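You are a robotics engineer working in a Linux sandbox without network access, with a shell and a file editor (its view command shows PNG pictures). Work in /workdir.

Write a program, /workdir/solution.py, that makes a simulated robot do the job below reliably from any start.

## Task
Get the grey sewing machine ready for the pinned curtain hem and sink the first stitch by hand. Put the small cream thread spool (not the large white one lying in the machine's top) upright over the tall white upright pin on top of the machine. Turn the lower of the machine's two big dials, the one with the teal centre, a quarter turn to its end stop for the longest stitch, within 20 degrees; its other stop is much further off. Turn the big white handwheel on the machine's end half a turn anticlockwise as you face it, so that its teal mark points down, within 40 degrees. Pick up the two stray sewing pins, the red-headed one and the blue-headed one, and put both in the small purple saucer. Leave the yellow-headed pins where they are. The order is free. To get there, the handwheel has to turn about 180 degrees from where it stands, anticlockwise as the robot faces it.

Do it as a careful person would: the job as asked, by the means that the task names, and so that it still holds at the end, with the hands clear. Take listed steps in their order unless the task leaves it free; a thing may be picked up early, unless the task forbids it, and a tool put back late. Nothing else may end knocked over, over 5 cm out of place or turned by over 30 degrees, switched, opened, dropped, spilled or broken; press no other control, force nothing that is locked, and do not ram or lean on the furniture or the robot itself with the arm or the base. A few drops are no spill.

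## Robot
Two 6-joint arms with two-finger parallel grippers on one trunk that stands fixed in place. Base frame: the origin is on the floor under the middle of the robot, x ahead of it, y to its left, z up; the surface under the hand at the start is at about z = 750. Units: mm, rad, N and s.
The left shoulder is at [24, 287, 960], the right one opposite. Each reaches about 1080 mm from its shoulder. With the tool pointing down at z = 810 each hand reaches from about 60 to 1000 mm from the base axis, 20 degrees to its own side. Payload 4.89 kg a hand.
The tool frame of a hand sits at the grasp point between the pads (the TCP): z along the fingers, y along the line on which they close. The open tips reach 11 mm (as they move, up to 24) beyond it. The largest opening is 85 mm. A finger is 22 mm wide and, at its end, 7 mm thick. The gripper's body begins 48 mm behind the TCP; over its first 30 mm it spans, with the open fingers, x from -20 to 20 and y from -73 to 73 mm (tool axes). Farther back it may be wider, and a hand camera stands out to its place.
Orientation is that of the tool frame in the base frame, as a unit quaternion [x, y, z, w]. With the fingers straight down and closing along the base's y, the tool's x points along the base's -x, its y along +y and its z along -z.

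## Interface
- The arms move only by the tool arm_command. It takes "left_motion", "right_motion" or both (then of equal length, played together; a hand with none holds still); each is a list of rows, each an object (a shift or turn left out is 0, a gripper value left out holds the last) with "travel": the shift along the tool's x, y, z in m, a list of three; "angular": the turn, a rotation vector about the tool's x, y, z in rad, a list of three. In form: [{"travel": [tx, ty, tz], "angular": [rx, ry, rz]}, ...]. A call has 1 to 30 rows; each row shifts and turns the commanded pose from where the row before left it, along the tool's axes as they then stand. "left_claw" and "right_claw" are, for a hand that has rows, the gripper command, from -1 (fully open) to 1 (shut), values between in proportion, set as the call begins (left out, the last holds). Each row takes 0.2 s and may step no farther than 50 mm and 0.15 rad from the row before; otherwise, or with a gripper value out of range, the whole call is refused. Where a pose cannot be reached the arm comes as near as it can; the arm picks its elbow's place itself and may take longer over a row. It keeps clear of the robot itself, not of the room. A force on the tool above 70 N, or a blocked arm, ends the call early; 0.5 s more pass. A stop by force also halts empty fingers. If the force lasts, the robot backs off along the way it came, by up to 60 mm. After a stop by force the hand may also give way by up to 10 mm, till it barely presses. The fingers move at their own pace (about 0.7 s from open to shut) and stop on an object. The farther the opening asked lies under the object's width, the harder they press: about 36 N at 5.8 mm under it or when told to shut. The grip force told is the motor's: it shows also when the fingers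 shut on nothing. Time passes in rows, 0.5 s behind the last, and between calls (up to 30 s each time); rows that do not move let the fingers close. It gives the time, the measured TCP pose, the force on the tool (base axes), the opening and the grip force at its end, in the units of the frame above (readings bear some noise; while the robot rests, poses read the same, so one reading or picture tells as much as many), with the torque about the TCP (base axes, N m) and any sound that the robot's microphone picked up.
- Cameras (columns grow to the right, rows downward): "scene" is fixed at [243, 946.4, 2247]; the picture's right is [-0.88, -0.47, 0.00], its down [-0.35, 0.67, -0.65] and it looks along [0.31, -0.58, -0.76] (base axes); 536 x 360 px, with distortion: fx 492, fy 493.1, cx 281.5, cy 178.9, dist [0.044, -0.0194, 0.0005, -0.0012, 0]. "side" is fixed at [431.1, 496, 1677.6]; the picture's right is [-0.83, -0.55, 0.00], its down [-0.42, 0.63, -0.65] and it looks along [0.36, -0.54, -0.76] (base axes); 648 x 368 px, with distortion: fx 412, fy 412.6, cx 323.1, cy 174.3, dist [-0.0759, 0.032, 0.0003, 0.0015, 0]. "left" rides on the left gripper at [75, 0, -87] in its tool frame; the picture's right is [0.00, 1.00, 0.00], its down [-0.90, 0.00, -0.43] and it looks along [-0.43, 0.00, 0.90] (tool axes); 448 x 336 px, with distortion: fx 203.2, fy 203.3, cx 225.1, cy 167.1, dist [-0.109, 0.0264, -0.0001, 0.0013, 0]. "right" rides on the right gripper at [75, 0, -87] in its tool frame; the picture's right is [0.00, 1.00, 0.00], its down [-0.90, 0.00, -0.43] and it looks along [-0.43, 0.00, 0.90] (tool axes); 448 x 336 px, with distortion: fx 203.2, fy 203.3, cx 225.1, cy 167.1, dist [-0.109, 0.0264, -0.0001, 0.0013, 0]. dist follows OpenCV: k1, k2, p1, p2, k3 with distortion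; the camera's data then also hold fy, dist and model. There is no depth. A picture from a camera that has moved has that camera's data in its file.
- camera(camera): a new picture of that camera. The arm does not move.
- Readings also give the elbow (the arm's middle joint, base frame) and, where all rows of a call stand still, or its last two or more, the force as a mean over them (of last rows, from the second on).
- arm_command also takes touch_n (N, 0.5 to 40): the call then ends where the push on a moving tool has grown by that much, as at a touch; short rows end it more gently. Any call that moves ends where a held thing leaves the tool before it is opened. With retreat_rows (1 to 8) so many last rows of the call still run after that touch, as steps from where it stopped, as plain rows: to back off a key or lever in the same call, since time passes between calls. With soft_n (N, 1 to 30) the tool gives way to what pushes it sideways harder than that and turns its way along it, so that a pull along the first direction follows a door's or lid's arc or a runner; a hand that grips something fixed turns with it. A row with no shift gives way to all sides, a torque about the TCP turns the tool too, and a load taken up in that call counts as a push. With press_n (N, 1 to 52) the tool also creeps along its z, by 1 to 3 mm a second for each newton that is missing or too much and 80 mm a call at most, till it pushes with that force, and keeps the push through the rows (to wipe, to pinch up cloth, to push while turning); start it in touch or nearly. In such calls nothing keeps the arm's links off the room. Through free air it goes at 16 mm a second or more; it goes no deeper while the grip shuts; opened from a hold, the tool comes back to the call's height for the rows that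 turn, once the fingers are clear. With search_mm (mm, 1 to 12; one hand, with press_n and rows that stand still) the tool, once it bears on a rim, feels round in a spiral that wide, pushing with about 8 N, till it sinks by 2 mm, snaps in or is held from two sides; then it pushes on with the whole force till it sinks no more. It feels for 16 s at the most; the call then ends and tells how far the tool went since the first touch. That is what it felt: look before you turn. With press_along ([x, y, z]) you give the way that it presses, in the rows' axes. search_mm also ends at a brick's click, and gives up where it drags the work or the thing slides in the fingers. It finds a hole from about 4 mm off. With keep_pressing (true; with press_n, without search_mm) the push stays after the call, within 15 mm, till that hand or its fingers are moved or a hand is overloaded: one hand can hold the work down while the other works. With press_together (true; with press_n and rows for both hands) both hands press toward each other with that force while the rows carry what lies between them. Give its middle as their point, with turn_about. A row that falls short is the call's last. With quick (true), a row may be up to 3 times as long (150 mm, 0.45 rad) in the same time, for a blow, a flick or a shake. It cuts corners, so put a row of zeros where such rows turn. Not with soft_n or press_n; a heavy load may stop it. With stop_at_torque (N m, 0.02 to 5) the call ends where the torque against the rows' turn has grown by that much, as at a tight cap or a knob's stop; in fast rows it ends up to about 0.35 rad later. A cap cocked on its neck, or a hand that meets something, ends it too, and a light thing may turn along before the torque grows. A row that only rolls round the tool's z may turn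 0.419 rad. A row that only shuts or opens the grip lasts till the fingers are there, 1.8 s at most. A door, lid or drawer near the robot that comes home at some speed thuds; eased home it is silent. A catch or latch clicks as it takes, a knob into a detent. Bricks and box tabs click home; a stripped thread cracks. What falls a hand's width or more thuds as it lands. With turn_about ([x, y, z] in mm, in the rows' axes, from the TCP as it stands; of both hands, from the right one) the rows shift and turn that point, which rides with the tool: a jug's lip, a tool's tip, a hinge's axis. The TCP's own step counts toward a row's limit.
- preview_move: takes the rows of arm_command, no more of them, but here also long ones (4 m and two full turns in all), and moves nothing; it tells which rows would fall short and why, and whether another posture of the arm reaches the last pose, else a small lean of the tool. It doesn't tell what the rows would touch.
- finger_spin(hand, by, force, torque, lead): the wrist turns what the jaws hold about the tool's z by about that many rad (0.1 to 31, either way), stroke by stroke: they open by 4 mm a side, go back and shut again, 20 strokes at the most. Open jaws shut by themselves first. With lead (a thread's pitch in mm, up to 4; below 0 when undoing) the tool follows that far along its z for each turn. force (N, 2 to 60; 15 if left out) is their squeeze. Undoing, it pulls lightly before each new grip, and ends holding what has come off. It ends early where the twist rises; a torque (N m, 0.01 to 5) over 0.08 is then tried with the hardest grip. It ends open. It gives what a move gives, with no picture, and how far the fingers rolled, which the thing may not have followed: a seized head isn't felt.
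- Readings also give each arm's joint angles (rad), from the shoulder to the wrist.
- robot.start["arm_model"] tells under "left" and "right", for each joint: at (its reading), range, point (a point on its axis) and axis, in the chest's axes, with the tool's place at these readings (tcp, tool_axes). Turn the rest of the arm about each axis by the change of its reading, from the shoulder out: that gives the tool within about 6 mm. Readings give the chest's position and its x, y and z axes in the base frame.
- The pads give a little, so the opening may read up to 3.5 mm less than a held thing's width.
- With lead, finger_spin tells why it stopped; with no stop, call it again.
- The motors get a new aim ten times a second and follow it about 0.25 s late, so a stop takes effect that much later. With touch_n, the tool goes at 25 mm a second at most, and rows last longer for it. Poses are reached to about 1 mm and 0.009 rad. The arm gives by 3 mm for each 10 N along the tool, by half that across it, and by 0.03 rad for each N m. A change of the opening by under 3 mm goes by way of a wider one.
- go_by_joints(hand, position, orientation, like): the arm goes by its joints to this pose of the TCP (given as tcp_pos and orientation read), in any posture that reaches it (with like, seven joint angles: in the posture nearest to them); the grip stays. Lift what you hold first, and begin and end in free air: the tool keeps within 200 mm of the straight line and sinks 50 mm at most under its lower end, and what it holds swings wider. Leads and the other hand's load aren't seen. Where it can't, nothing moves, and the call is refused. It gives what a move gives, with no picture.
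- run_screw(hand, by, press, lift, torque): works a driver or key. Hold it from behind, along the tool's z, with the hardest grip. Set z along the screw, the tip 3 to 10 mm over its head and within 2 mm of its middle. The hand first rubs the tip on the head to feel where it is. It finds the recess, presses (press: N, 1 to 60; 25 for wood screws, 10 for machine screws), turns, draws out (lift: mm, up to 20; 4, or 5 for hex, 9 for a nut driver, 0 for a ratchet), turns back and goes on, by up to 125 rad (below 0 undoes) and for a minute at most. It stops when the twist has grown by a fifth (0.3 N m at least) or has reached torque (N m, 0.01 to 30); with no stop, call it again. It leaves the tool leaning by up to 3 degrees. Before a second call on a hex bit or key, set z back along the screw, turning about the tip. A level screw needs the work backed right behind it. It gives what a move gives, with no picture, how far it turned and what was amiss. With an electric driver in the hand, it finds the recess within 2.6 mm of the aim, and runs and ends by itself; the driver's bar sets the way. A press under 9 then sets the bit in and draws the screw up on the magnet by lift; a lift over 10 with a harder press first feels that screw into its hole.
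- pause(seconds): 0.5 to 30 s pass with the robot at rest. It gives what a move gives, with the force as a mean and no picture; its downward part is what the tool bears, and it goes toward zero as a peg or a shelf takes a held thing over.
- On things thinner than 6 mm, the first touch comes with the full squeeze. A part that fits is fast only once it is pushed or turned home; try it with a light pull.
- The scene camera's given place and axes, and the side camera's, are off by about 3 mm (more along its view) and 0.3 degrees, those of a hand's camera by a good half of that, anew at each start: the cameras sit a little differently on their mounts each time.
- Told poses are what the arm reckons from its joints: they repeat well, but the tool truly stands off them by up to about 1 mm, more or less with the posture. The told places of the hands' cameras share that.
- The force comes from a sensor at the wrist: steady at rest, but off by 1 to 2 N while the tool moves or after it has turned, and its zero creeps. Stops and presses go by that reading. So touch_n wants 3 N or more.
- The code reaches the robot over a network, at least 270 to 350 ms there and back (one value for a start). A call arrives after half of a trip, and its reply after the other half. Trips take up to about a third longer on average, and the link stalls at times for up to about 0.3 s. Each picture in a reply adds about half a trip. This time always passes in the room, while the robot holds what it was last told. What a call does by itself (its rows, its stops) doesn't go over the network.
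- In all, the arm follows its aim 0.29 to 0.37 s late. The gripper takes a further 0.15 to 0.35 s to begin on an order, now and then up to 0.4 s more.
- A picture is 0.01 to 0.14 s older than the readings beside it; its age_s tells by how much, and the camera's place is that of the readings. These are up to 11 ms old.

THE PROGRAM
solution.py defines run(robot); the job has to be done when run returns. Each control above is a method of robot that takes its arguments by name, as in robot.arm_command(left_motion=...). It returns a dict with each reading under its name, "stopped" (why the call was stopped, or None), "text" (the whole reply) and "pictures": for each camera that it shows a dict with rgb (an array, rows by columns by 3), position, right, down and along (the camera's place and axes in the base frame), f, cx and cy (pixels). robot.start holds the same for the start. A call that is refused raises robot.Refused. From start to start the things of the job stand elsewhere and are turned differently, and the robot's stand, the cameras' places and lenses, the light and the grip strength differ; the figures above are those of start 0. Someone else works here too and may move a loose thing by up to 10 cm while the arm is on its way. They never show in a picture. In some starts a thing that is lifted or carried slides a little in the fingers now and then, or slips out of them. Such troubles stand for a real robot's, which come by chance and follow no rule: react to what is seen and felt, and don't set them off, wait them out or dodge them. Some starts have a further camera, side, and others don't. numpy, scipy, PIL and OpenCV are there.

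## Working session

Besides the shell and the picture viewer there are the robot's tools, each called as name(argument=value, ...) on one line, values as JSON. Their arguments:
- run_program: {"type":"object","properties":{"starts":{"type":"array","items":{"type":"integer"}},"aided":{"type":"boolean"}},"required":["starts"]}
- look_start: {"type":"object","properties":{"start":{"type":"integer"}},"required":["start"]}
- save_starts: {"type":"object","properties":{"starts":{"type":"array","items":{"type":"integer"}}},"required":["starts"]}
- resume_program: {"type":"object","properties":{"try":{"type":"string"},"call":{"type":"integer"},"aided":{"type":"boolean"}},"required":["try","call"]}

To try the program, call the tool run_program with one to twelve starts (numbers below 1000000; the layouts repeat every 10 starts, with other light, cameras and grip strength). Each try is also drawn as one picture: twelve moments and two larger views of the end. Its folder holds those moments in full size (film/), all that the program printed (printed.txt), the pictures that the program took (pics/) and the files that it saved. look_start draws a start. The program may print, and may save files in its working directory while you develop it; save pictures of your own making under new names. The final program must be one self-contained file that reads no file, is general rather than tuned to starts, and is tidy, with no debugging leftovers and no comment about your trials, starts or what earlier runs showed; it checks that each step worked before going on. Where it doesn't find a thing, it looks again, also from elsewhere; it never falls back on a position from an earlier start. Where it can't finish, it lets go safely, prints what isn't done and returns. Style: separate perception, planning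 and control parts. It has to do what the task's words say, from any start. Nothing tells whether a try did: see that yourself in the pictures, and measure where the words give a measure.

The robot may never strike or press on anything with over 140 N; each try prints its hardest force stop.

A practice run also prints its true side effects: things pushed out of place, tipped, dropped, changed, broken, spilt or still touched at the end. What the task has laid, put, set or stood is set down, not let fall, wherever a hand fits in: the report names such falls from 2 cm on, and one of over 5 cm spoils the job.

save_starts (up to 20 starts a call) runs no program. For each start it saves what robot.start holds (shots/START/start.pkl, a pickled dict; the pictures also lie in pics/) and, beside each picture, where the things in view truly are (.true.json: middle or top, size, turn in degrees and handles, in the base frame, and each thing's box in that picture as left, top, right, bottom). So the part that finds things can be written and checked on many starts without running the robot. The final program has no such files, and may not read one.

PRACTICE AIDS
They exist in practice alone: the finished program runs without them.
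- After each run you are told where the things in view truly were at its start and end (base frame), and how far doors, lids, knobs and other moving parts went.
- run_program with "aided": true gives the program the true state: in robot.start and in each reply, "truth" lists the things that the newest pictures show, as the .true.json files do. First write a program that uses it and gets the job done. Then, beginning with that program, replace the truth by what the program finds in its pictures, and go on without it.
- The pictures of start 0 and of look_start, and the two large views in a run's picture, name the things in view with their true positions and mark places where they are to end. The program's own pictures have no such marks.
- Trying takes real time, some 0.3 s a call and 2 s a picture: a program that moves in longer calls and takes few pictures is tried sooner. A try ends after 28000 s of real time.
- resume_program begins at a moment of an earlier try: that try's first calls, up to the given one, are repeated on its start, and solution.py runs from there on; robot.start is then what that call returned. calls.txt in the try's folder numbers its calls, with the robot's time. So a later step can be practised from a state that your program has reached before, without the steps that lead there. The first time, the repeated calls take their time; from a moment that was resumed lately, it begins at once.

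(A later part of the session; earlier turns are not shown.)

View /workdir/tmp/side0.png

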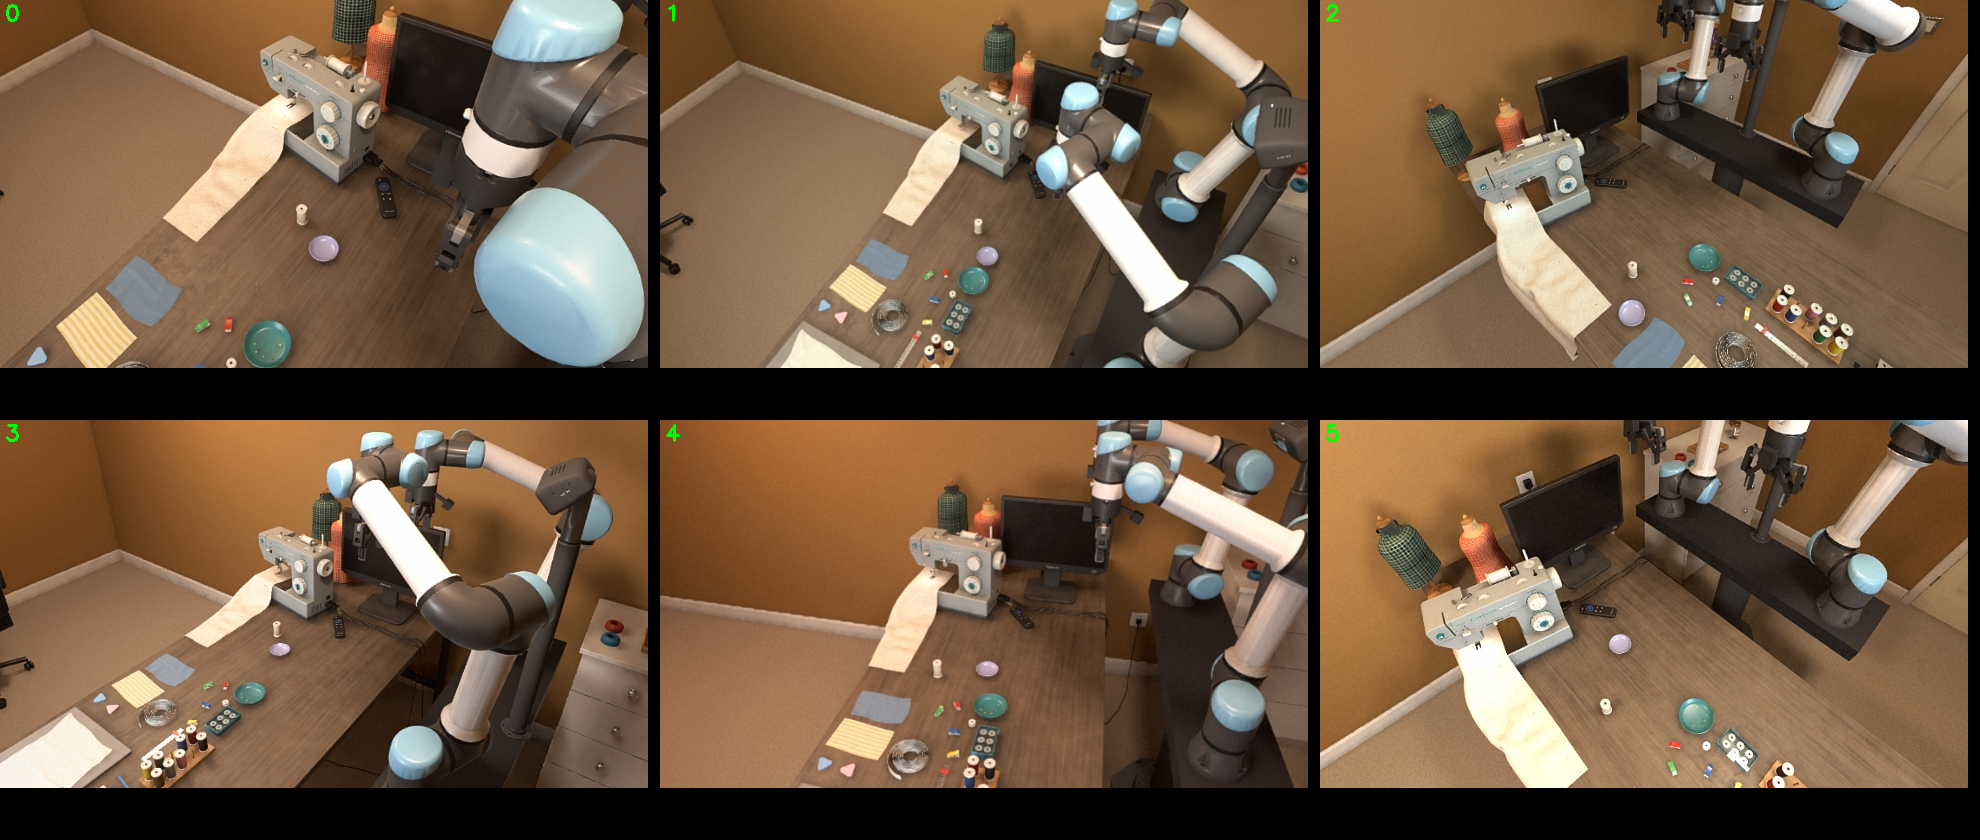

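View /workdir/tmp/side1.png

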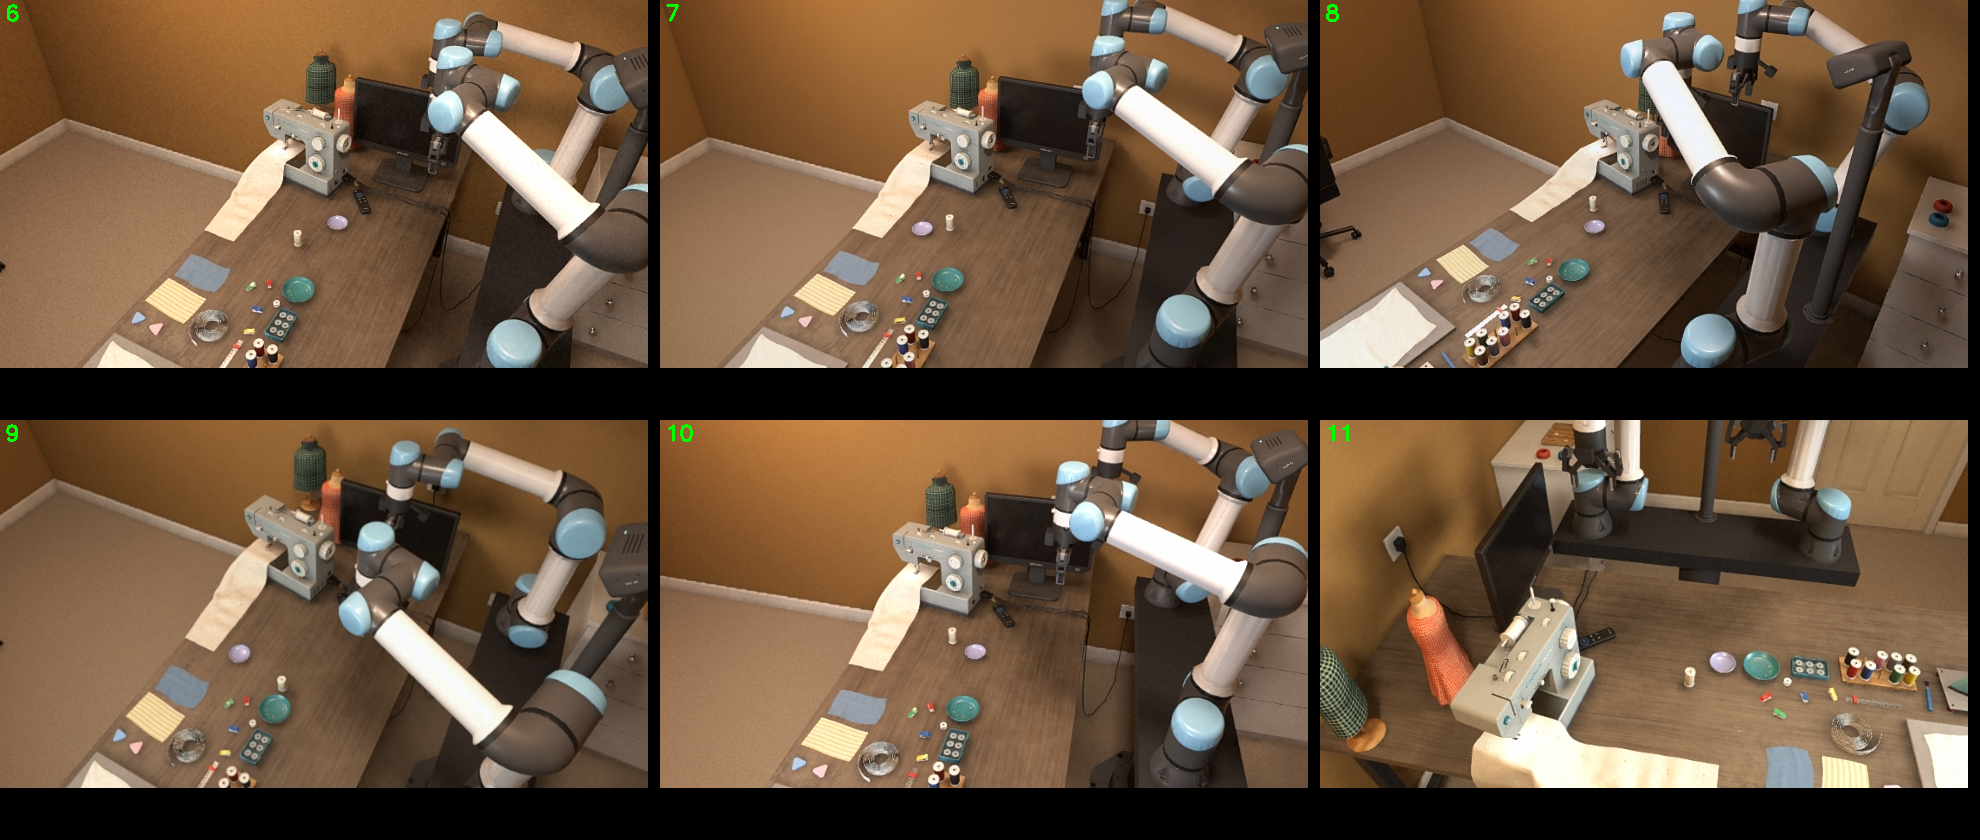

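View /workdir/tmp/scene0.png

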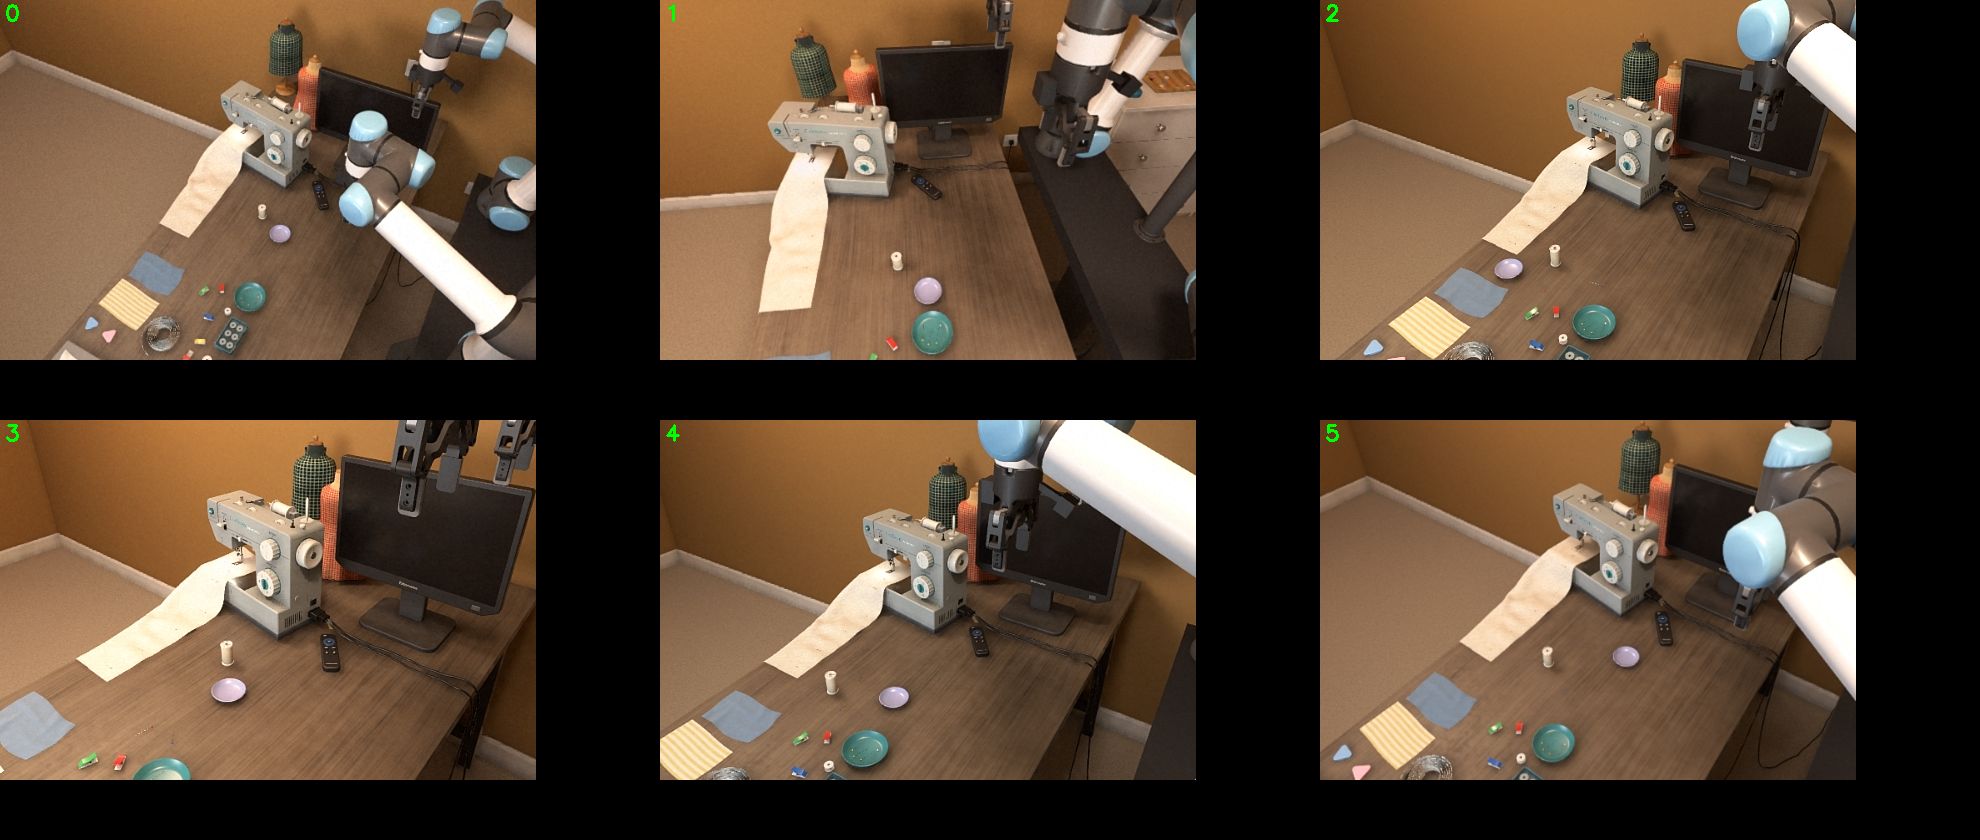

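View /workdir/tmp/scene1.png

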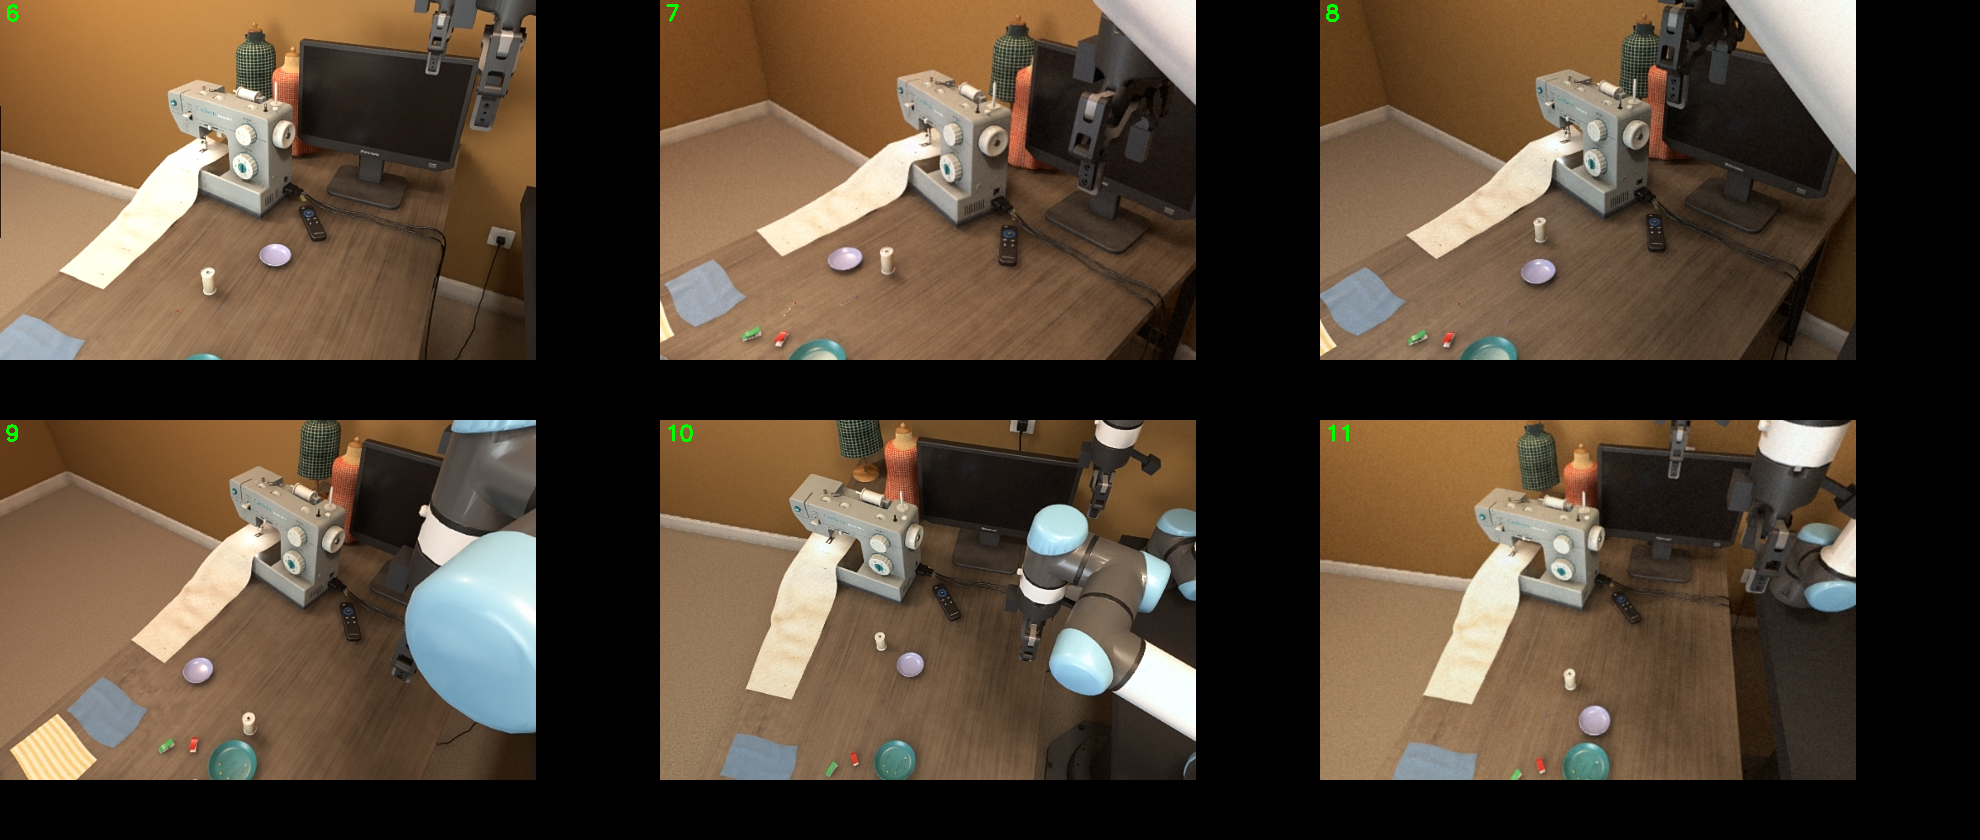

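```bash
cd /workdir; python3 -c "
import pickle,cv2
d=pickle.load(open('shots/3/start.pkl','rb'))
im=d['pictures']['scene']['rgb'][:,:,::-1]
cv2.imwrite('tmp/z.png',cv2.resize(im,None,fx=3,fy=3,interpolation=cv2.INTER_CUBIC))
"
```

```text
(no output)
```

View /workdir/tmp/z.png

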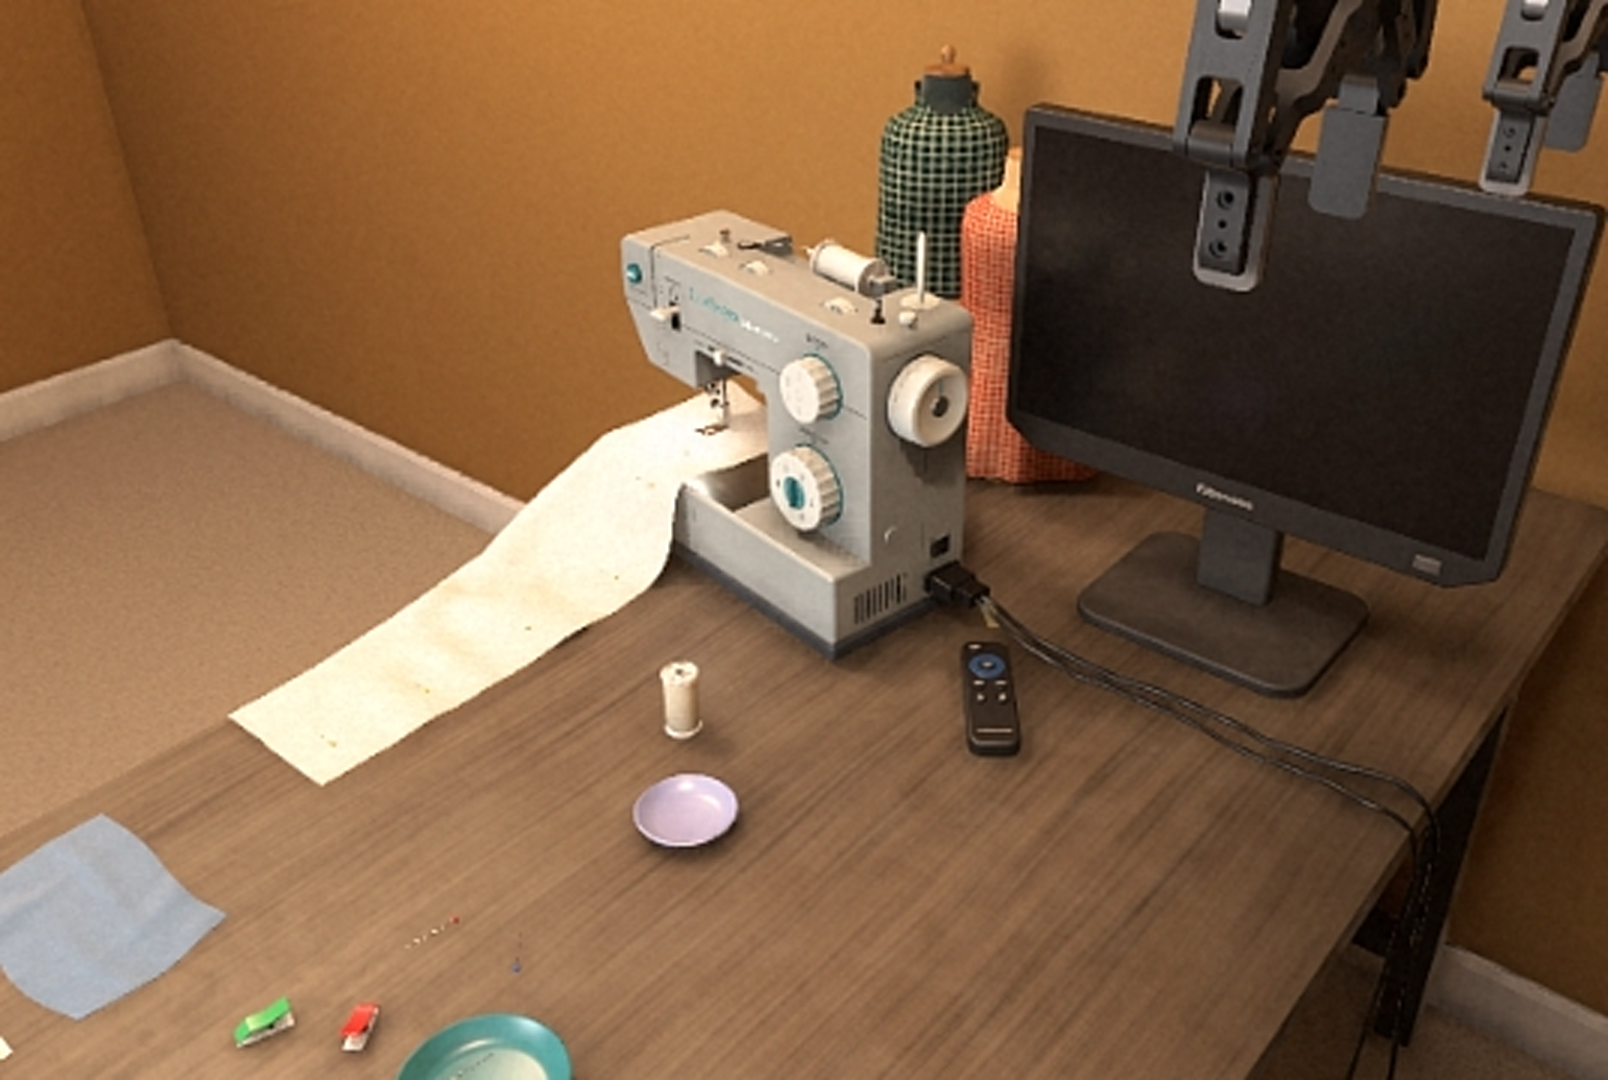

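```bash
mkdir -p /workdir/dev; cd /workdir/dev; cat > base.py <<'E'
import math, time, pickle
import numpy as np, cv2
from scipy.spatial.transform import Rotation as Rot

def unit(v):
    v=np.asarray(v,float); return v/np.linalg.norm(v)
def rot(axis,a): return Rot.from_rotvec(unit(axis)*a).as_matrix()
X,Y,Z=np.eye(3)
R0=np.diag([-1.,1,-1]); MIR=np.diag([1.,-1,1])
LO=np.array([-2.967,-1.658,0.035,-1.152,-2.967,-3.054]); HI=np.array([2.967,1.955,2.862,4.765,2.967,3.054])
def ik(hand,p,R,branch=1):
    p=np.array(p,float)
    if hand=='left': p=MIR@p; R=MIR@R@MIR
    w=p-242*R[:,2]-np.array([60,-420,960.])
    r=math.hypot(w[0],w[1])
    if r<140: return None
    q1=math.atan2(w[1],w[0])-math.asin(134/r)
    Ra=rot(Z,-q1)@R; z=Ra[:,2]
    q5=branch*math.acos(np.clip(z[1],-1,1))
    phi=math.atan2(-z[0]*branch,-z[2]*branch)
    a=math.sqrt(r*r-134**2)-100*math.cos(phi); h=w[2]+100*math.sin(phi)
    c=(a*a+h*h-425**2-392**2)/(2*425*392)
    if abs(c)>1: return None
    q3=math.acos(c); q2=math.atan2(a,h)-math.atan2(392*math.sin(q3),425+392*c)
    q4=(q2+q3-phi+1.34)%(2*math.pi)-1.34
    B=(rot(Y,phi)@rot(X,math.pi/2-q5)@R0).T@Ra
    return np.array([q1,q2,q3,q4,q5,math.atan2(B[1,0],B[0,0])])
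def orient(az,tilt,roll=0):
    """tool tilted from straight down toward azimuth az; roll 0: camera behind/below"""
    return rot(Z,az)@rot(Y,-tilt)@R0@rot(Z,roll)
CAM=np.array([75,0,-87.]); CAM_ANG=math.atan2(.4305,.9026)
def view_pose(eye,target,xhint):
    al=unit(np.array(target,float)-eye); y=unit(np.cross(al,xhint))
    z=rot(y,CAM_ANG)@al; R=np.column_stack([np.cross(y,z),y,z])
    return np.array(eye,float)-R@CAM,R
class Ctl:
    def __init__(s,robot):
        s.robot=robot; s.last=robot.start; s.n=0
        s.cmd={h:s.pose(h) for h in('left','right')}
        s.truth={}; s.note(robot.start)
    def note(s,r):
        if 'left_tcp_pos' in r: s.last=r
        for t in r.get('truth') or []:
            s.truth[t['name']]=t
        return r
    def pose(s,h): return np.array(s.last[h+'_tcp_pos'],float),Rot.from_quat(s.last[h+'_orientation']).as_matrix()
    def rows(s,h,poses,step=40,turn=.12):
        p,R=s.cmd[h]; out=[]
        for P,Q in poses:
            P=np.array(P,float)
            rv=Rot.from_matrix(R.T@Q).as_rotvec()
            n=max(1,math.ceil(np.linalg.norm(P-p)/step),math.ceil(np.linalg.norm(rv)/turn))
            d=(P-p)/n
            for i in range(n):
                out.append({'travel':(R.T@d/1000).tolist(),'angular':(rv/n).tolist()})
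                R=R@Rot.from_rotvec(rv/n).as_matrix()
            p=P
        s.cmd[h]=(p,R)
        return out
    def move(s,h,poses,claw=None,step=40,turn=.12,**kw):
        rows=s.rows(h,poses,step,turn)
        for i in range(0,len(rows),30):
            a={h+'_motion':rows[i:i+30]}
            if claw is not None: a[h+'_claw']=claw
            r=s.note(s.robot.arm_command(**a,**kw))
            if r['stopped']:
                print('STOP',r['stopped']); s.cmd[h]=s.pose(h); break
        return r
    def err(s,h):
        p,R=s.pose(h); P,Q=s.cmd[h]
        return np.round(p-P,1),np.round(Rot.from_matrix(R@Q.T).as_rotvec(),4)
    def pic(s,c,name=None):
        r=s.note(s.robot.camera(camera=c)); p=r['pictures'][c]
        s.n+=1
        pickle.dump({'pic':p,'last':{k:v for k,v in s.last.items() if k!='pictures'},'truth':r.get('truth')},open(f'v{s.n:02d}_{name or c}.pkl','wb'))
        return p
E
cat > e1.py <<'E'
def run(robot):
    c=Ctl(robot)
    print(type(robot.start['truth']), [a for a in dir(robot) if not a.startswith('_')])
    off=np.array(c.truth['handwheel']['centre'])-[778,-239,976]
    for i,(x,y) in enumerate([(760,200),(760,40),(860,200),(840,60)]):
        t=np.array([x,y,750.])+off
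        p,R=view_pose(t+[-60,20,240],t,-X)
        print(ik('left',p,R))
        t0=time.time()
        r=c.move('left',[(p,R)],claw=1 if i>1 else None)
        print(time.time()-t0,list(r['pictures']),c.err('left'),r['left_joint angles'])
        if i==0: print(r['text'])
        c.pic('left')
    print(robot.camera(camera='scene')['text'])
    for t in c.truth.values(): print(t)
E
cat base.py e1.py > ../solution.py
```

```text
(no output)
```

run_program(starts=[3], aided=true)

```text
start 3: the program ran to its end; ended at 12 s after 9 calls; force stops 0; side effects: none; picture: runs/002_start3/film.png
truly, at the start (base frame, mm): thread spool middle [850.0, -10.0, 778.0], turned -89.0 degrees; upright spool pin top [822.0, -282.0, 1038.0], turned 170.0 degrees; stitch length dial middle [873.0, -191.0, 883.0], turned to 150.0 degrees (shut 0.0, open 240.0); handwheel middle [778.0, -239.0, 976.0], turned to 0.0 degrees (shut 0.0, open 360.0); small saucer middle [771.0, 67.0, 757.0], turned -150.0 degrees
truly, at the end (base frame, mm): thread spool middle [850.0, -10.0, 778.0], turned -89.0 degrees; upright spool pin top [822.0, -282.0, 1038.0], turned 170.0 degrees; stitch length dial middle [873.0, -191.0, 883.0], turned to 150.0 degrees (shut 0.0, open 240.0); handwheel middle [778.0, -239.0, 976.0], turned to 0.0 degrees (shut 0.0, open 360.0); loose pin middle [828.0, 254.0, 751.0], turned -100.0 degrees; small saucer middle [771.0, 67.0, 757.0], turned -150.0 degrees; loose pin middle [772.0, 225.0, 751.0], turned 136.0 degrees; stitch dial middle [865.0, -190.0, 978.0], turned to 0.0 degrees (shut 0.0, open 180.0); red clip jaw middle [798.0, 328.0, 759.0], turned to -0.0 degrees (shut 0.0, open 32.0); sewing clip middle [798.0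, 328.0, 754.0], turned 125.0 degrees; pin dish middle [695.0, 315.0, 759.0], turned 90.0 degrees; remote button one middle [673.0, -173.0, 766.0], slid to -0.0 (shut 0.0, open 2.0); green clip jaw middle [845.0, 365.0, 759.0], turned to -0.0 degrees (shut 0.0, open 32.0); sewing clip middle [845.0, 365.0, 754.0], turned -110.0 degrees; remote back button middle [684.0, -187.0, 766.0], slid to -0.0 (shut 0.0, open 2.0); remote control middle [675.0, -190.0, 759.0], turned -142.0 degrees
truly, parts that move: stitch length dial turns from 0 (shut) to 240 (open) degrees: 150 at the start, 150 to 150 on the way, 150 at the end; handwheel turns from 0 (shut) to 360 (open) degrees: 0 at the start, 0 to 0 on the way, 0 at the end; red clip jaw turns from 0 (shut) to 32 (open) degrees: -0 at the start, -0 to -0 on the way, -0 at the end; green clip jaw turns from 0 (shut) to 32 (open) degrees: -0 at the start, -0 to -0 on the way, -0 at the end; blue clip jaw turns from 0 (shut) to 32 (open) degrees: -0 at the start, -0 to -0 on the way, -0 at the end; bobbin box lid turns from 0 (shut) to 120 (open) degrees: -0 at the start, -0 to -0 on the way, -0 at the end; stitch dial turns from 0 (shut) to 180 (open) degrees: 0 at the start, 0 to 0 on the way, 0 at the end; remote button one slides from 0 (shut) to 2 (open) mm: -0 at the start, -0 to -0 on the way, -0 at the end
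op_z': [750.0, 762.0]}
{'name': 'bobbin', 'centre': [693.0, 425.0, 760.0], 'size': [20.0, 20.0, 12.0], 'yaw': 90.0, 'tilt': 0, 'foot_top_z': [754.0, 766.0]}
{'name': 'blue clip jaw', 'centre': [778.0, 435.0, 759.0], 'handles': [[791.0, 438.0, 764.0]], 'moves': 'turns', 'axis': [-0.26, 0.97, 0.0], 'pivot': [781.0, 436.0, 757.0], 'now': -0.0, 'shut_open': [0.0, 32.0]}
{'name': 'bobbin box lid', 'centre': [681.0, 455.0, 772.0], 'handles': [[715.0, 455.0, 772.0]], 'moves': 'turns', 'axis': [0.0, -1.0, 0.0], 'pivot': [649.0, 455.0, 771.0], 'now': -0.0, 'shut_open': [0.0, 120.0]}
{'name': 'loose pin', 'centre': [772.0, 225.0, 751.0], 'size': [41.0, 3.0, 4.0], 'yaw': 136.0, 'tilt': 2, 'foot_top_z': [749.0, 754.0]}
{'name': 'stitch dial', 'centre': [865.0, -190.0, 978.0], 'handles': [[866.0, -188.0, 978.0]], 'moves': 'turns', 'axis': [-0.18, -0.98, 0.0], 'pivot': [863.0, -200.0, 978.0], 'now': 0.0, 'shut_open': [0.0, 180.0]}
{'name': 'remote control', 'centre': [675.0, -190.0, 759.0], 'size': [42.0, 140.0, 17.0], 'yaw': -142.0, 'tilt': 0, 'foot_top_z': [750.0, 767.0]}
{'name': 'remote button one', 'centre': [673.0, -173.0, 766.0], 'handles': [[673.0, -173.0, 768.0]], 'moves': 'slides', 'axis': [0.0, 0.0, -1.0], 'now': -0.0, 'shut_open': [0.0, 2.0]}
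{'name': 'remote back button', 'centre': [684.0, -187.0, 766.0], 'handles': [[684.0, -187.0, 768.0]], 'moves': 'slides', 'axis': [0.0, 0.0, -1.0], 'now': -0.0, 'shut_open': [0.0, 2.0]}
{'name': 'remote button two', 'centre': [659.0, -184.0, 766.0], 'handles': [[659.0, -184.0, 768.0]], 'moves': 'slides', 'axis': [0.0, 0.0, -1.0], 'now': -0.0, 'shut_open': [0.0, 2.0]}
{'name': 'remote next button', 'centre': [670.0, -198.0, 766.0], 'handles': [[670.0, -198.0, 768.0]], 'moves': 'slides', 'axis': [0.0, 0.0, -1.0], 'now': -0.0, 'shut_open': [0.0, 2.0]}
{'name': 'remote ok button', 'centre': [694.0, -214.0, 766.0], 'handles': [[694.0, -214.0, 768.0]], 'moves': 'slides', 'axis': [0.0, 0.0, -1.0], 'now': -0.0, 'shut_open': [0.0, 2.0]}
{'name': 'remote power button', 'centre': [716.0, -228.0, 766.0], 'handles': [[716.0, -228.0, 768.0]], 'moves': 'slides', 'axis': [0.0, 0.0, -1.0], 'now': -0.0, 'shut_open': [0.0, 2.0]}
{'name': 'blue fabric scrap', 'centre': [1027.0, 384.0, 751.0], 'corners': [[943.0, 433.0, 751.0], [950.0, 327.0, 751.0], [1116.0, 330.0, 751.0], [1108.0, 436.0, 751.0]], 'top_z': 753.0, 'own_corners': [[1116.0, 330.0, 751.0], [1108.0, 436.0, 751.0], [943.0, 433.0, 751.0], [950.0, 327.0, 751.0]], 'lies_open': 1.0}
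```

```bash
cd /workdir; ls -R runs | head -80; head -c 5000 runs/002_start3/printed.txt; cat runs/002_start3/calls.txt | cut -c1-200; grep -a "^{'name" runs/002_start3/printed.txt | grep -av remote | cut -c1-330
```

```text
runs:
002_start3

runs/002_start3:
calls.txt
film
film.png
pics
printed.txt
solution.py
v01_left.pkl
v02_left.pkl
v03_left.pkl
v04_left.pkl

runs/002_start3/film:
00_0s.png
01_0s.png
02_6s.png
03_6s.png
04_6s.png
05_6s.png
06_11s.png
07_11s.png
08_11s.png
09_11s.png
10_12s.png
11_12s.png

runs/002_start3/pics:
000_left.json
000_left.png
000_right.json
000_right.png
000_scene.json
000_scene.png
000_side.json
000_side.png
002_left.json
002_left.png
005_left.json
005_left.png
007_left.json
007_left.png
009_left.json
009_left.png
010_scene.json
010_scene.png
<class 'list'> ['Refused', 'start']
[0.07277892 0.74237728 1.15922586 1.70639272 1.47498094 0.05500636]
4.943110227584839 [] (array([-0.3, -0.4, -0.1]), array([-0.0011,  0.0037,  0.0023])) [0.073, 0.744, 0.0, 1.157, 1.702, 1.475, 0.056]
clock: 3.9
left_tcp_pos: [755.8, 211.3, 890.0]
left_orientation: [0.003, 0.994, -0.042, -0.102]
left_force: [0.1, -0.1, 1.0]
left_torque: [0.01, -0.02, 0.01]
left_width: 85.1
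left_gripper_force: 0.0
left_joint angles: [0.073, 0.744, 0.0, 1.157, 1.702, 1.475, 0.056]
left_elbow: [345.9, 391.9, 1272.9]
right_tcp_pos: [356.3, -154.2, 1274.1]
right_orientation: [0.0, 1.0, 0.001, 0.0]
right_force: [0.3, 0.6, 0.0]
right_torque: [-0.09, 0.05, 0.01]
right_width: 85.1
right_gripper_force: 0.1
right_joint angles: [0.387, -0.216, 0.0, 1.419, 1.204, 1.569, 0.387]
right_elbow: [-27.1, -447.8, 1375.1]
left joints allow a turn about the tool's z of: [2.967, -2.967]
chest position: [0.0, -0.0, 959.9]
chest axes: [[1.0, 0.0, -0.0001], [0.0, 1.0, 0.0], [0.0001, 0.0, 1.0]]
[0.27424197 0.8880204  0.9001817  1.61580538 1.43803621 0.25436954]
2.2092196941375732 [] (array([-0.2, -0.1, -0.2]), array([0.0029, 0.0017, 0.002 ])) [0.274, 0.89, 0.0, 0.897, 1.611, 1.44, 0.258]
[0.06427777 1.03702388 0.61117771 1.45219666 1.47663326 0.04662956]
2.8342673778533936 [] (array([-0.4,  0.2,  0.2]), array([-0.0032,  0.0037,  0.0005])) [0.063, 1.038, 0.0, 0.609, 1.447, 1.473, 0.045]
[0.22775102 1.14475505 0.40424332 1.37067602 1.44614858 0.20820985]
2.8753554821014404 [] (array([-0.1, -0.7,  0.6]), array([-0.0013,  0.0017,  0.0004])) [0.229, 1.147, 0.0, 0.398, 1.365, 1.445, 0.208]
taken
{'name': 'thread spool', 'centre': [850.0, -10.0, 778.0], 'size': [29.0, 29.0, 56.0], 'yaw': -89.0, 'tilt': 0, 'foot_top_z': [750.0, 806.0]}
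{'name': 'upright spool pin', 'top': [822.0, -282.0, 1038.0], 'size': [30.0, 30.0], 'yaw': 170.0}
{'name': 'stitch length dial', 'centre': [873.0, -191.0, 883.0], 'handles': [[873.0, -190.0, 883.0]], 'moves': 'turns', 'axis': [-0.18, -0.98, 0.0], 'pivot': [871.0, -201.0, 883.0], 'now': 150.0, 'shut_open': [0.0, 240.0]}
{'name': 'handwheel', 'centre': [778.0, -239.0, 976.0], 'handles': [[777.0, -239.0, 976.0]], 'moves': 'turns', 'axis': [-0.98, 0.18, 0.0], 'pivot': [792.0, -241.0, 976.0], 'now': 0.0, 'shut_open': [0.0, 360.0]}
{'name': 'small saucer', 'centre': [771.0, 67.0, 757.0], 'size': [76.0, 74.0, 14.0], 'yaw': -150.0, 'tilt': 0, 'foot_top_z': [750.0, 764.0]}
{'name': 'red clip jaw', 'centre': [798.0, 328.0, 759.0], 'handles': [[791.0, 339.0, 764.0]], 'moves': 'turns', 'axis': [-0.82, -0.57, 0.0], 'pivot': [796.0, 330.0, 757.0], 'now': -0.0, 'shut_open': [0.0, 32.0]}
{'name': 'pin dish', 'centre': [695.0, 315.0, 759.0], 'size': [104.0, 101.0, 17.0], 'yaw': 90.0, 'tilt': 0, 'foot_top_z': [750.0, 767.0]}
{'name': 'sewing clip', 'centre': [845.0, 365.0, 754.0], 'size': [33.0, 12.0, 8.0], 'yaw': -110.0, 'tilt': 0, 'foot_top_z': [750.0, 757.0]}
{'name': 'green clip jaw', 'centre': [845.0, 365.0, 759.0], 'handles': [[841.0, 353.0, 764.0]], 'moves': 'turns', 'axis': [0.94, -0.34, 0.0], 'pivot': [844.0, 362.0, 757.0], 'now': -0.0, 'shut_open': [0.0, 32.0]}
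{'name': 'empty bobbin', 'centre': [735.0, 390.0, 756.0], 'size': [20.0, 20.0, 12.0], 'yaw': 90.0, 'tilt': 0, 'foot_top_z': [750.0, 762.0]}
{'name': 'bobbin', 'centre': [693.0, 425.0, 760.0], 'size': [20.0, 20.0, 12.0], 'yaw': 90.0, 'tilt': 0, 'foot_top_z': [754.0, 766.0]}
{'name': 'blue clip jaw', 'centre': [778.0, 435.0, 759.0], 'handles': [[791.0, 438.0, 764.0]], 'moves': 'turns', 'axis': [-0.26, 0.97, 0.0], 'pivot': [781.0, 436.0, 757.0], 'now': -0.0, 'shut_open': [0.0, 32.0]}
{'name': 'bobbin box lid', 'centre': [681.0, 455.0, 772.0], 'handles': [[715.0, 455.0, 772.0]], 'moves': 'turns', 'axis': [0.0, -1.0, 0.0], 'pivot': [649.0, 455.0, 771.0], 'now': -0.0, 'shut_open': [0.0, 120.0]}
{'name': 'loose pin', 'centre': [772.0, 225.0, 751.0], 'size': [41.0, 3.0, 4.0], 'yaw': 136.0, 'tilt': 2, 'foot_top_z': [749.0, 754.0]}
{'name': 'stitch dial', 'centre': [865.0, -190.0, 978.0], 'handles': [[866.0, -188.0, 978.0]], 'moves': 'turns', 'axis': [-0.18, -0.98, 0.0], 'pivot': [863.0, -200.0, 978.0], 'now': 0.0, 'shut_open': [0.0, 180.0]}
{'name': 'remote control', 'centre': [675.0, -190.0, 759.0], 'size': [42.0, 140.0, 17.0], 'yaw': -142.0, 'tilt': 0, 'foot_top_z': [750.0, 767.0]}
{'name': 'remote button one', 'centre': [673.0, -173.0, 766.0], 'handles': [[673.0, -173.0, 768.0]], 'moves': 'slides', 'axis': [0.0, 0.0, -1.0], 'now': -0.0, 'shut_open': [0.0, 2.0]}
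{'name': 'remote back button', 'centre': [684.0, -187.0, 766.0], 'handles': [[684.0, -187.0, 768.0]], 'moves': 'slides', 'axis': [0.0, 0.0, -1.0], 'now': -0.0, 'shut_open': [0.0, 2.0]}
{'name': 'remote button two', 'centre': [659.0, -184.0, 766.0], 'handles': [[659.0, -184.0, 768.0]], 'moves': 'slides', 'axis': [0.0, 0.0, -1.0], 'now': -0.0, 'shut_open': [0.0, 2.0]}
{'name': 'remote next button', 'centre': [670.0, -198.0, 766.0], 'handles': [[670.0, -198.0, 768.0]], 'moves': 'slides', 'axis':1 3.9 s arm_command
2 4.2 s camera
3 6.1 s arm_command
4 6.4 s camera
5 8.5 s arm_command
6 8.8 s camera
7 10.7 s arm_command
8 11.0 s camera
9 11.4 s camera
{'name': 'thread spool', 'centre': [850.0, -10.0, 778.0], 'size': [29.0, 29.0, 56.0], 'yaw': -89.0, 'tilt': 0, 'foot_top_z': [750.0, 806.0]}
{'name': 'upright spool pin', 'top': [822.0, -282.0, 1038.0], 'size': [30.0, 30.0], 'yaw': 170.0}
{'name': 'stitch length dial', 'centre': [873.0, -191.0, 883.0], 'handles': [[873.0, -190.0, 883.0]], 'moves': 'turns', 'axis': [-0.18, -0.98, 0.0], 'pivot': [871.0, -201.0, 883.0], 'now': 150.0, 'shut_open': [0.0, 240.0]}
{'name': 'handwheel', 'centre': [778.0, -239.0, 976.0], 'handles': [[777.0, -239.0, 976.0]], 'moves': 'turns', 'axis': [-0.98, 0.18, 0.0], 'pivot': [792.0, -241.0, 976.0], 'now': 0.0, 'shut_open': [0.0, 360.0]}
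{'name': 'small saucer', 'centre': [771.0, 67.0, 757.0], 'size': [76.0, 74.0, 14.0], 'yaw': -150.0, 'tilt': 0, 'foot_top_z': [750.0, 764.0]}
{'name': 'red clip jaw', 'centre': [798.0, 328.0, 759.0], 'handles': [[791.0, 339.0, 764.0]], 'moves': 'turns', 'axis': [-0.82, -0.57, 0.0], 'pivot': [796.0, 330.0, 757.0], 'now': -0.0, 'shut_open': [0.0, 32.0]}
{'name': 'pin dish', 'centre': [695.0, 315.0, 759.0], 'size': [104.0, 101.0, 17.0], 'yaw': 90.0, 'tilt': 0, 'foot_top_z': [750.0, 767.0]}
{'name': 'sewing clip', 'centre': [845.0, 365.0, 754.0], 'size': [33.0, 12.0, 8.0], 'yaw': -110.0, 'tilt': 0, 'foot_top_z': [750.0, 757.0]}
{'name': 'green clip jaw', 'centre': [845.0, 365.0, 759.0], 'handles': [[841.0, 353.0, 764.0]], 'moves': 'turns', 'axis': [0.94, -0.34, 0.0], 'pivot': [844.0, 362.0, 757.0], 'now': -0.0, 'shut_open': [0.0, 32.0]}
{'name': 'empty bobbin', 'centre': [735.0, 390.0, 756.0], 'size': [20.0, 20.0, 12.0], 'yaw': 90.0, 'tilt': 0, 'foot_top_z': [750.0, 762.0]}
{'name': 'bobbin', 'centre': [693.0, 425.0, 760.0], 'size': [20.0, 20.0, 12.0], 'yaw': 90.0, 'tilt': 0, 'foot_top_z': [754.0, 766.0]}
{'name': 'blue clip jaw', 'centre': [778.0, 435.0, 759.0], 'handles': [[791.0, 438.0, 764.0]], 'moves': 'turns', 'axis': [-0.26, 0.97, 0.0], 'pivot': [781.0, 436.0, 757.0], 'now': -0.0, 'shut_open': [0.0, 32.0]}
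{'name': 'bobbin box lid', 'centre': [681.0, 455.0, 772.0], 'handles': [[715.0, 455.0, 772.0]], 'moves': 'turns', 'axis': [0.0, -1.0, 0.0], 'pivot': [649.0, 455.0, 771.0], 'now': -0.0, 'shut_open': [0.0, 120.0]}
{'name': 'loose pin', 'centre': [772.0, 225.0, 751.0], 'size': [41.0, 3.0, 4.0], 'yaw': 136.0, 'tilt': 2, 'foot_top_z': [749.0, 754.0]}
{'name': 'stitch dial', 'centre': [865.0, -190.0, 978.0], 'handles': [[866.0, -188.0, 978.0]], 'moves': 'turns', 'axis': [-0.18, -0.98, 0.0], 'pivot': [863.0, -200.0, 978.0], 'now': 0.0, 'shut_open': [0.0, 180.0]}
{'name': 'blue fabric scrap', 'centre': [1027.0, 384.0, 751.0], 'corners': [[943.0, 433.0, 751.0], [950.0, 327.0, 751.0], [1116.0, 330.0, 751.0], [1108.0, 436.0, 751.0]], 'top_z': 753.0, 'own_corners': [[1116.0, 330.0, 751.0], [1108.0, 436.0, 751.0], [943.0, 433.0, 751.0], [950.0, 327.0, 751.0]], 'lies_open': 1.0}
```

View /workdir/runs/002_start3/film.png

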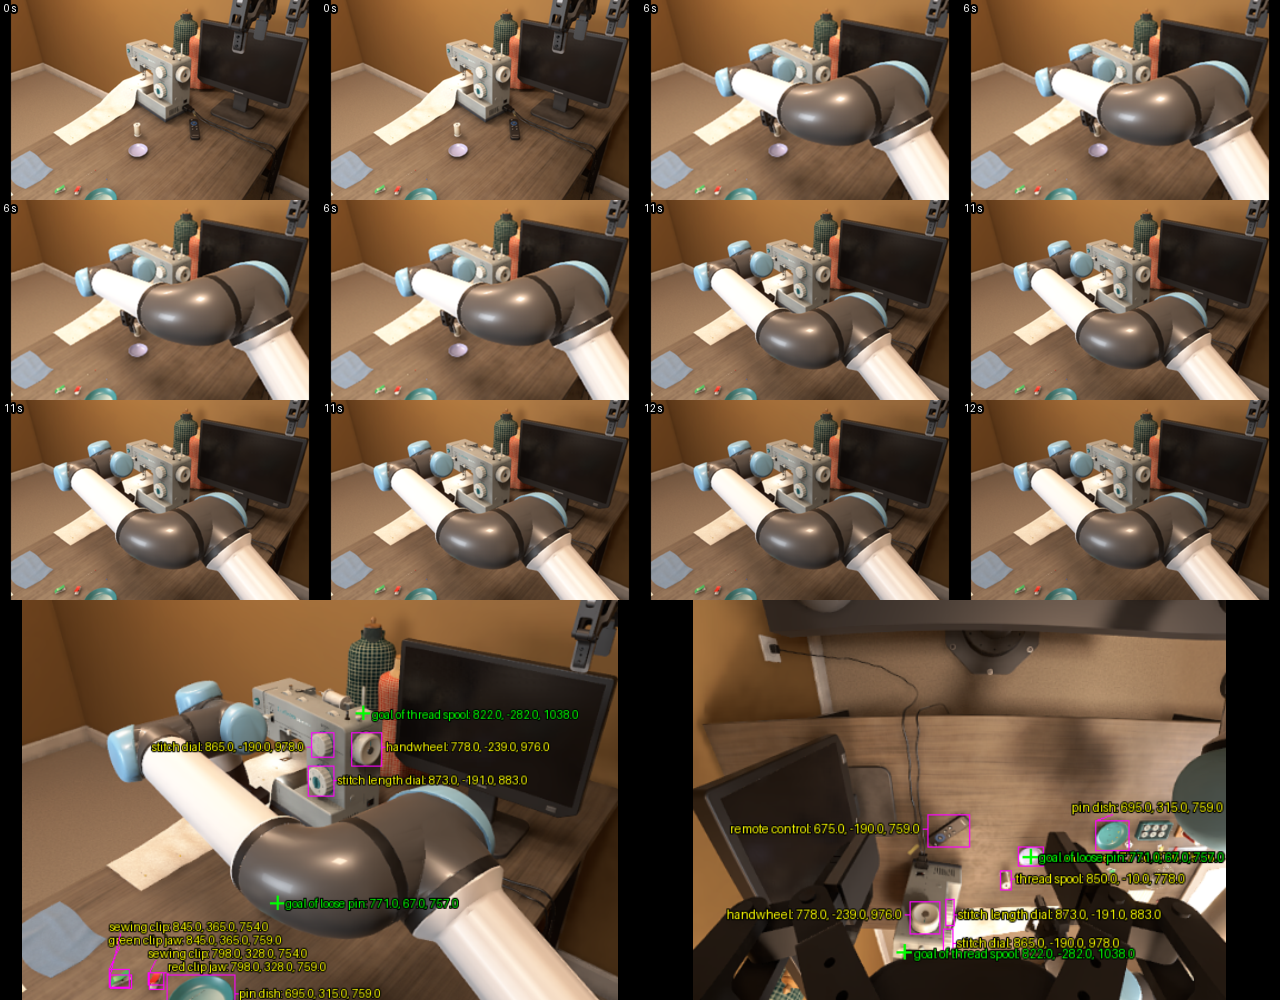

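```bash
cd /workdir; cat > dev/mos.py <<'E'
import sys,pickle,glob,numpy as np,cv2,os
# usage: mos.py out scale cols files...
out,sc,cols=sys.argv[1],float(sys.argv[2]),int(sys.argv[3])
ims=[]
for f in sys.argv[4:]:
    im=pickle.load(open(f,'rb'))['pic']['rgb'][:,:,::-1] if f.endswith('pkl') else cv2.imread(f)
    im=cv2.resize(im,None,fx=sc,fy=sc,interpolation=cv2.INTER_CUBIC if sc>1 else cv2.INTER_AREA)
    cv2.putText(im,'/'.join(p for p in f.split('/')[-3:] if p not in('pics','runs'))[:-4],(5,14),0,0.45,(0,255,0),1)
    ims.append(im)
H=max(i.shape[0] for i in ims); W=max(i.shape[1] for i in ims)
rows=(len(ims)+cols-1)//cols
c=np.zeros((rows*H,cols*W,3),np.uint8)
for k,i in enumerate(ims): c[k//cols*H:k//cols*H+i.shape[0],k%cols*W:k%cols*W+i.shape[1]]=i
cv2.imwrite(out,c)
E
python3 dev/mos.py tmp/z.png 1.8 2 runs/002_start3/v*.pkl
```

```text
(no output)
```

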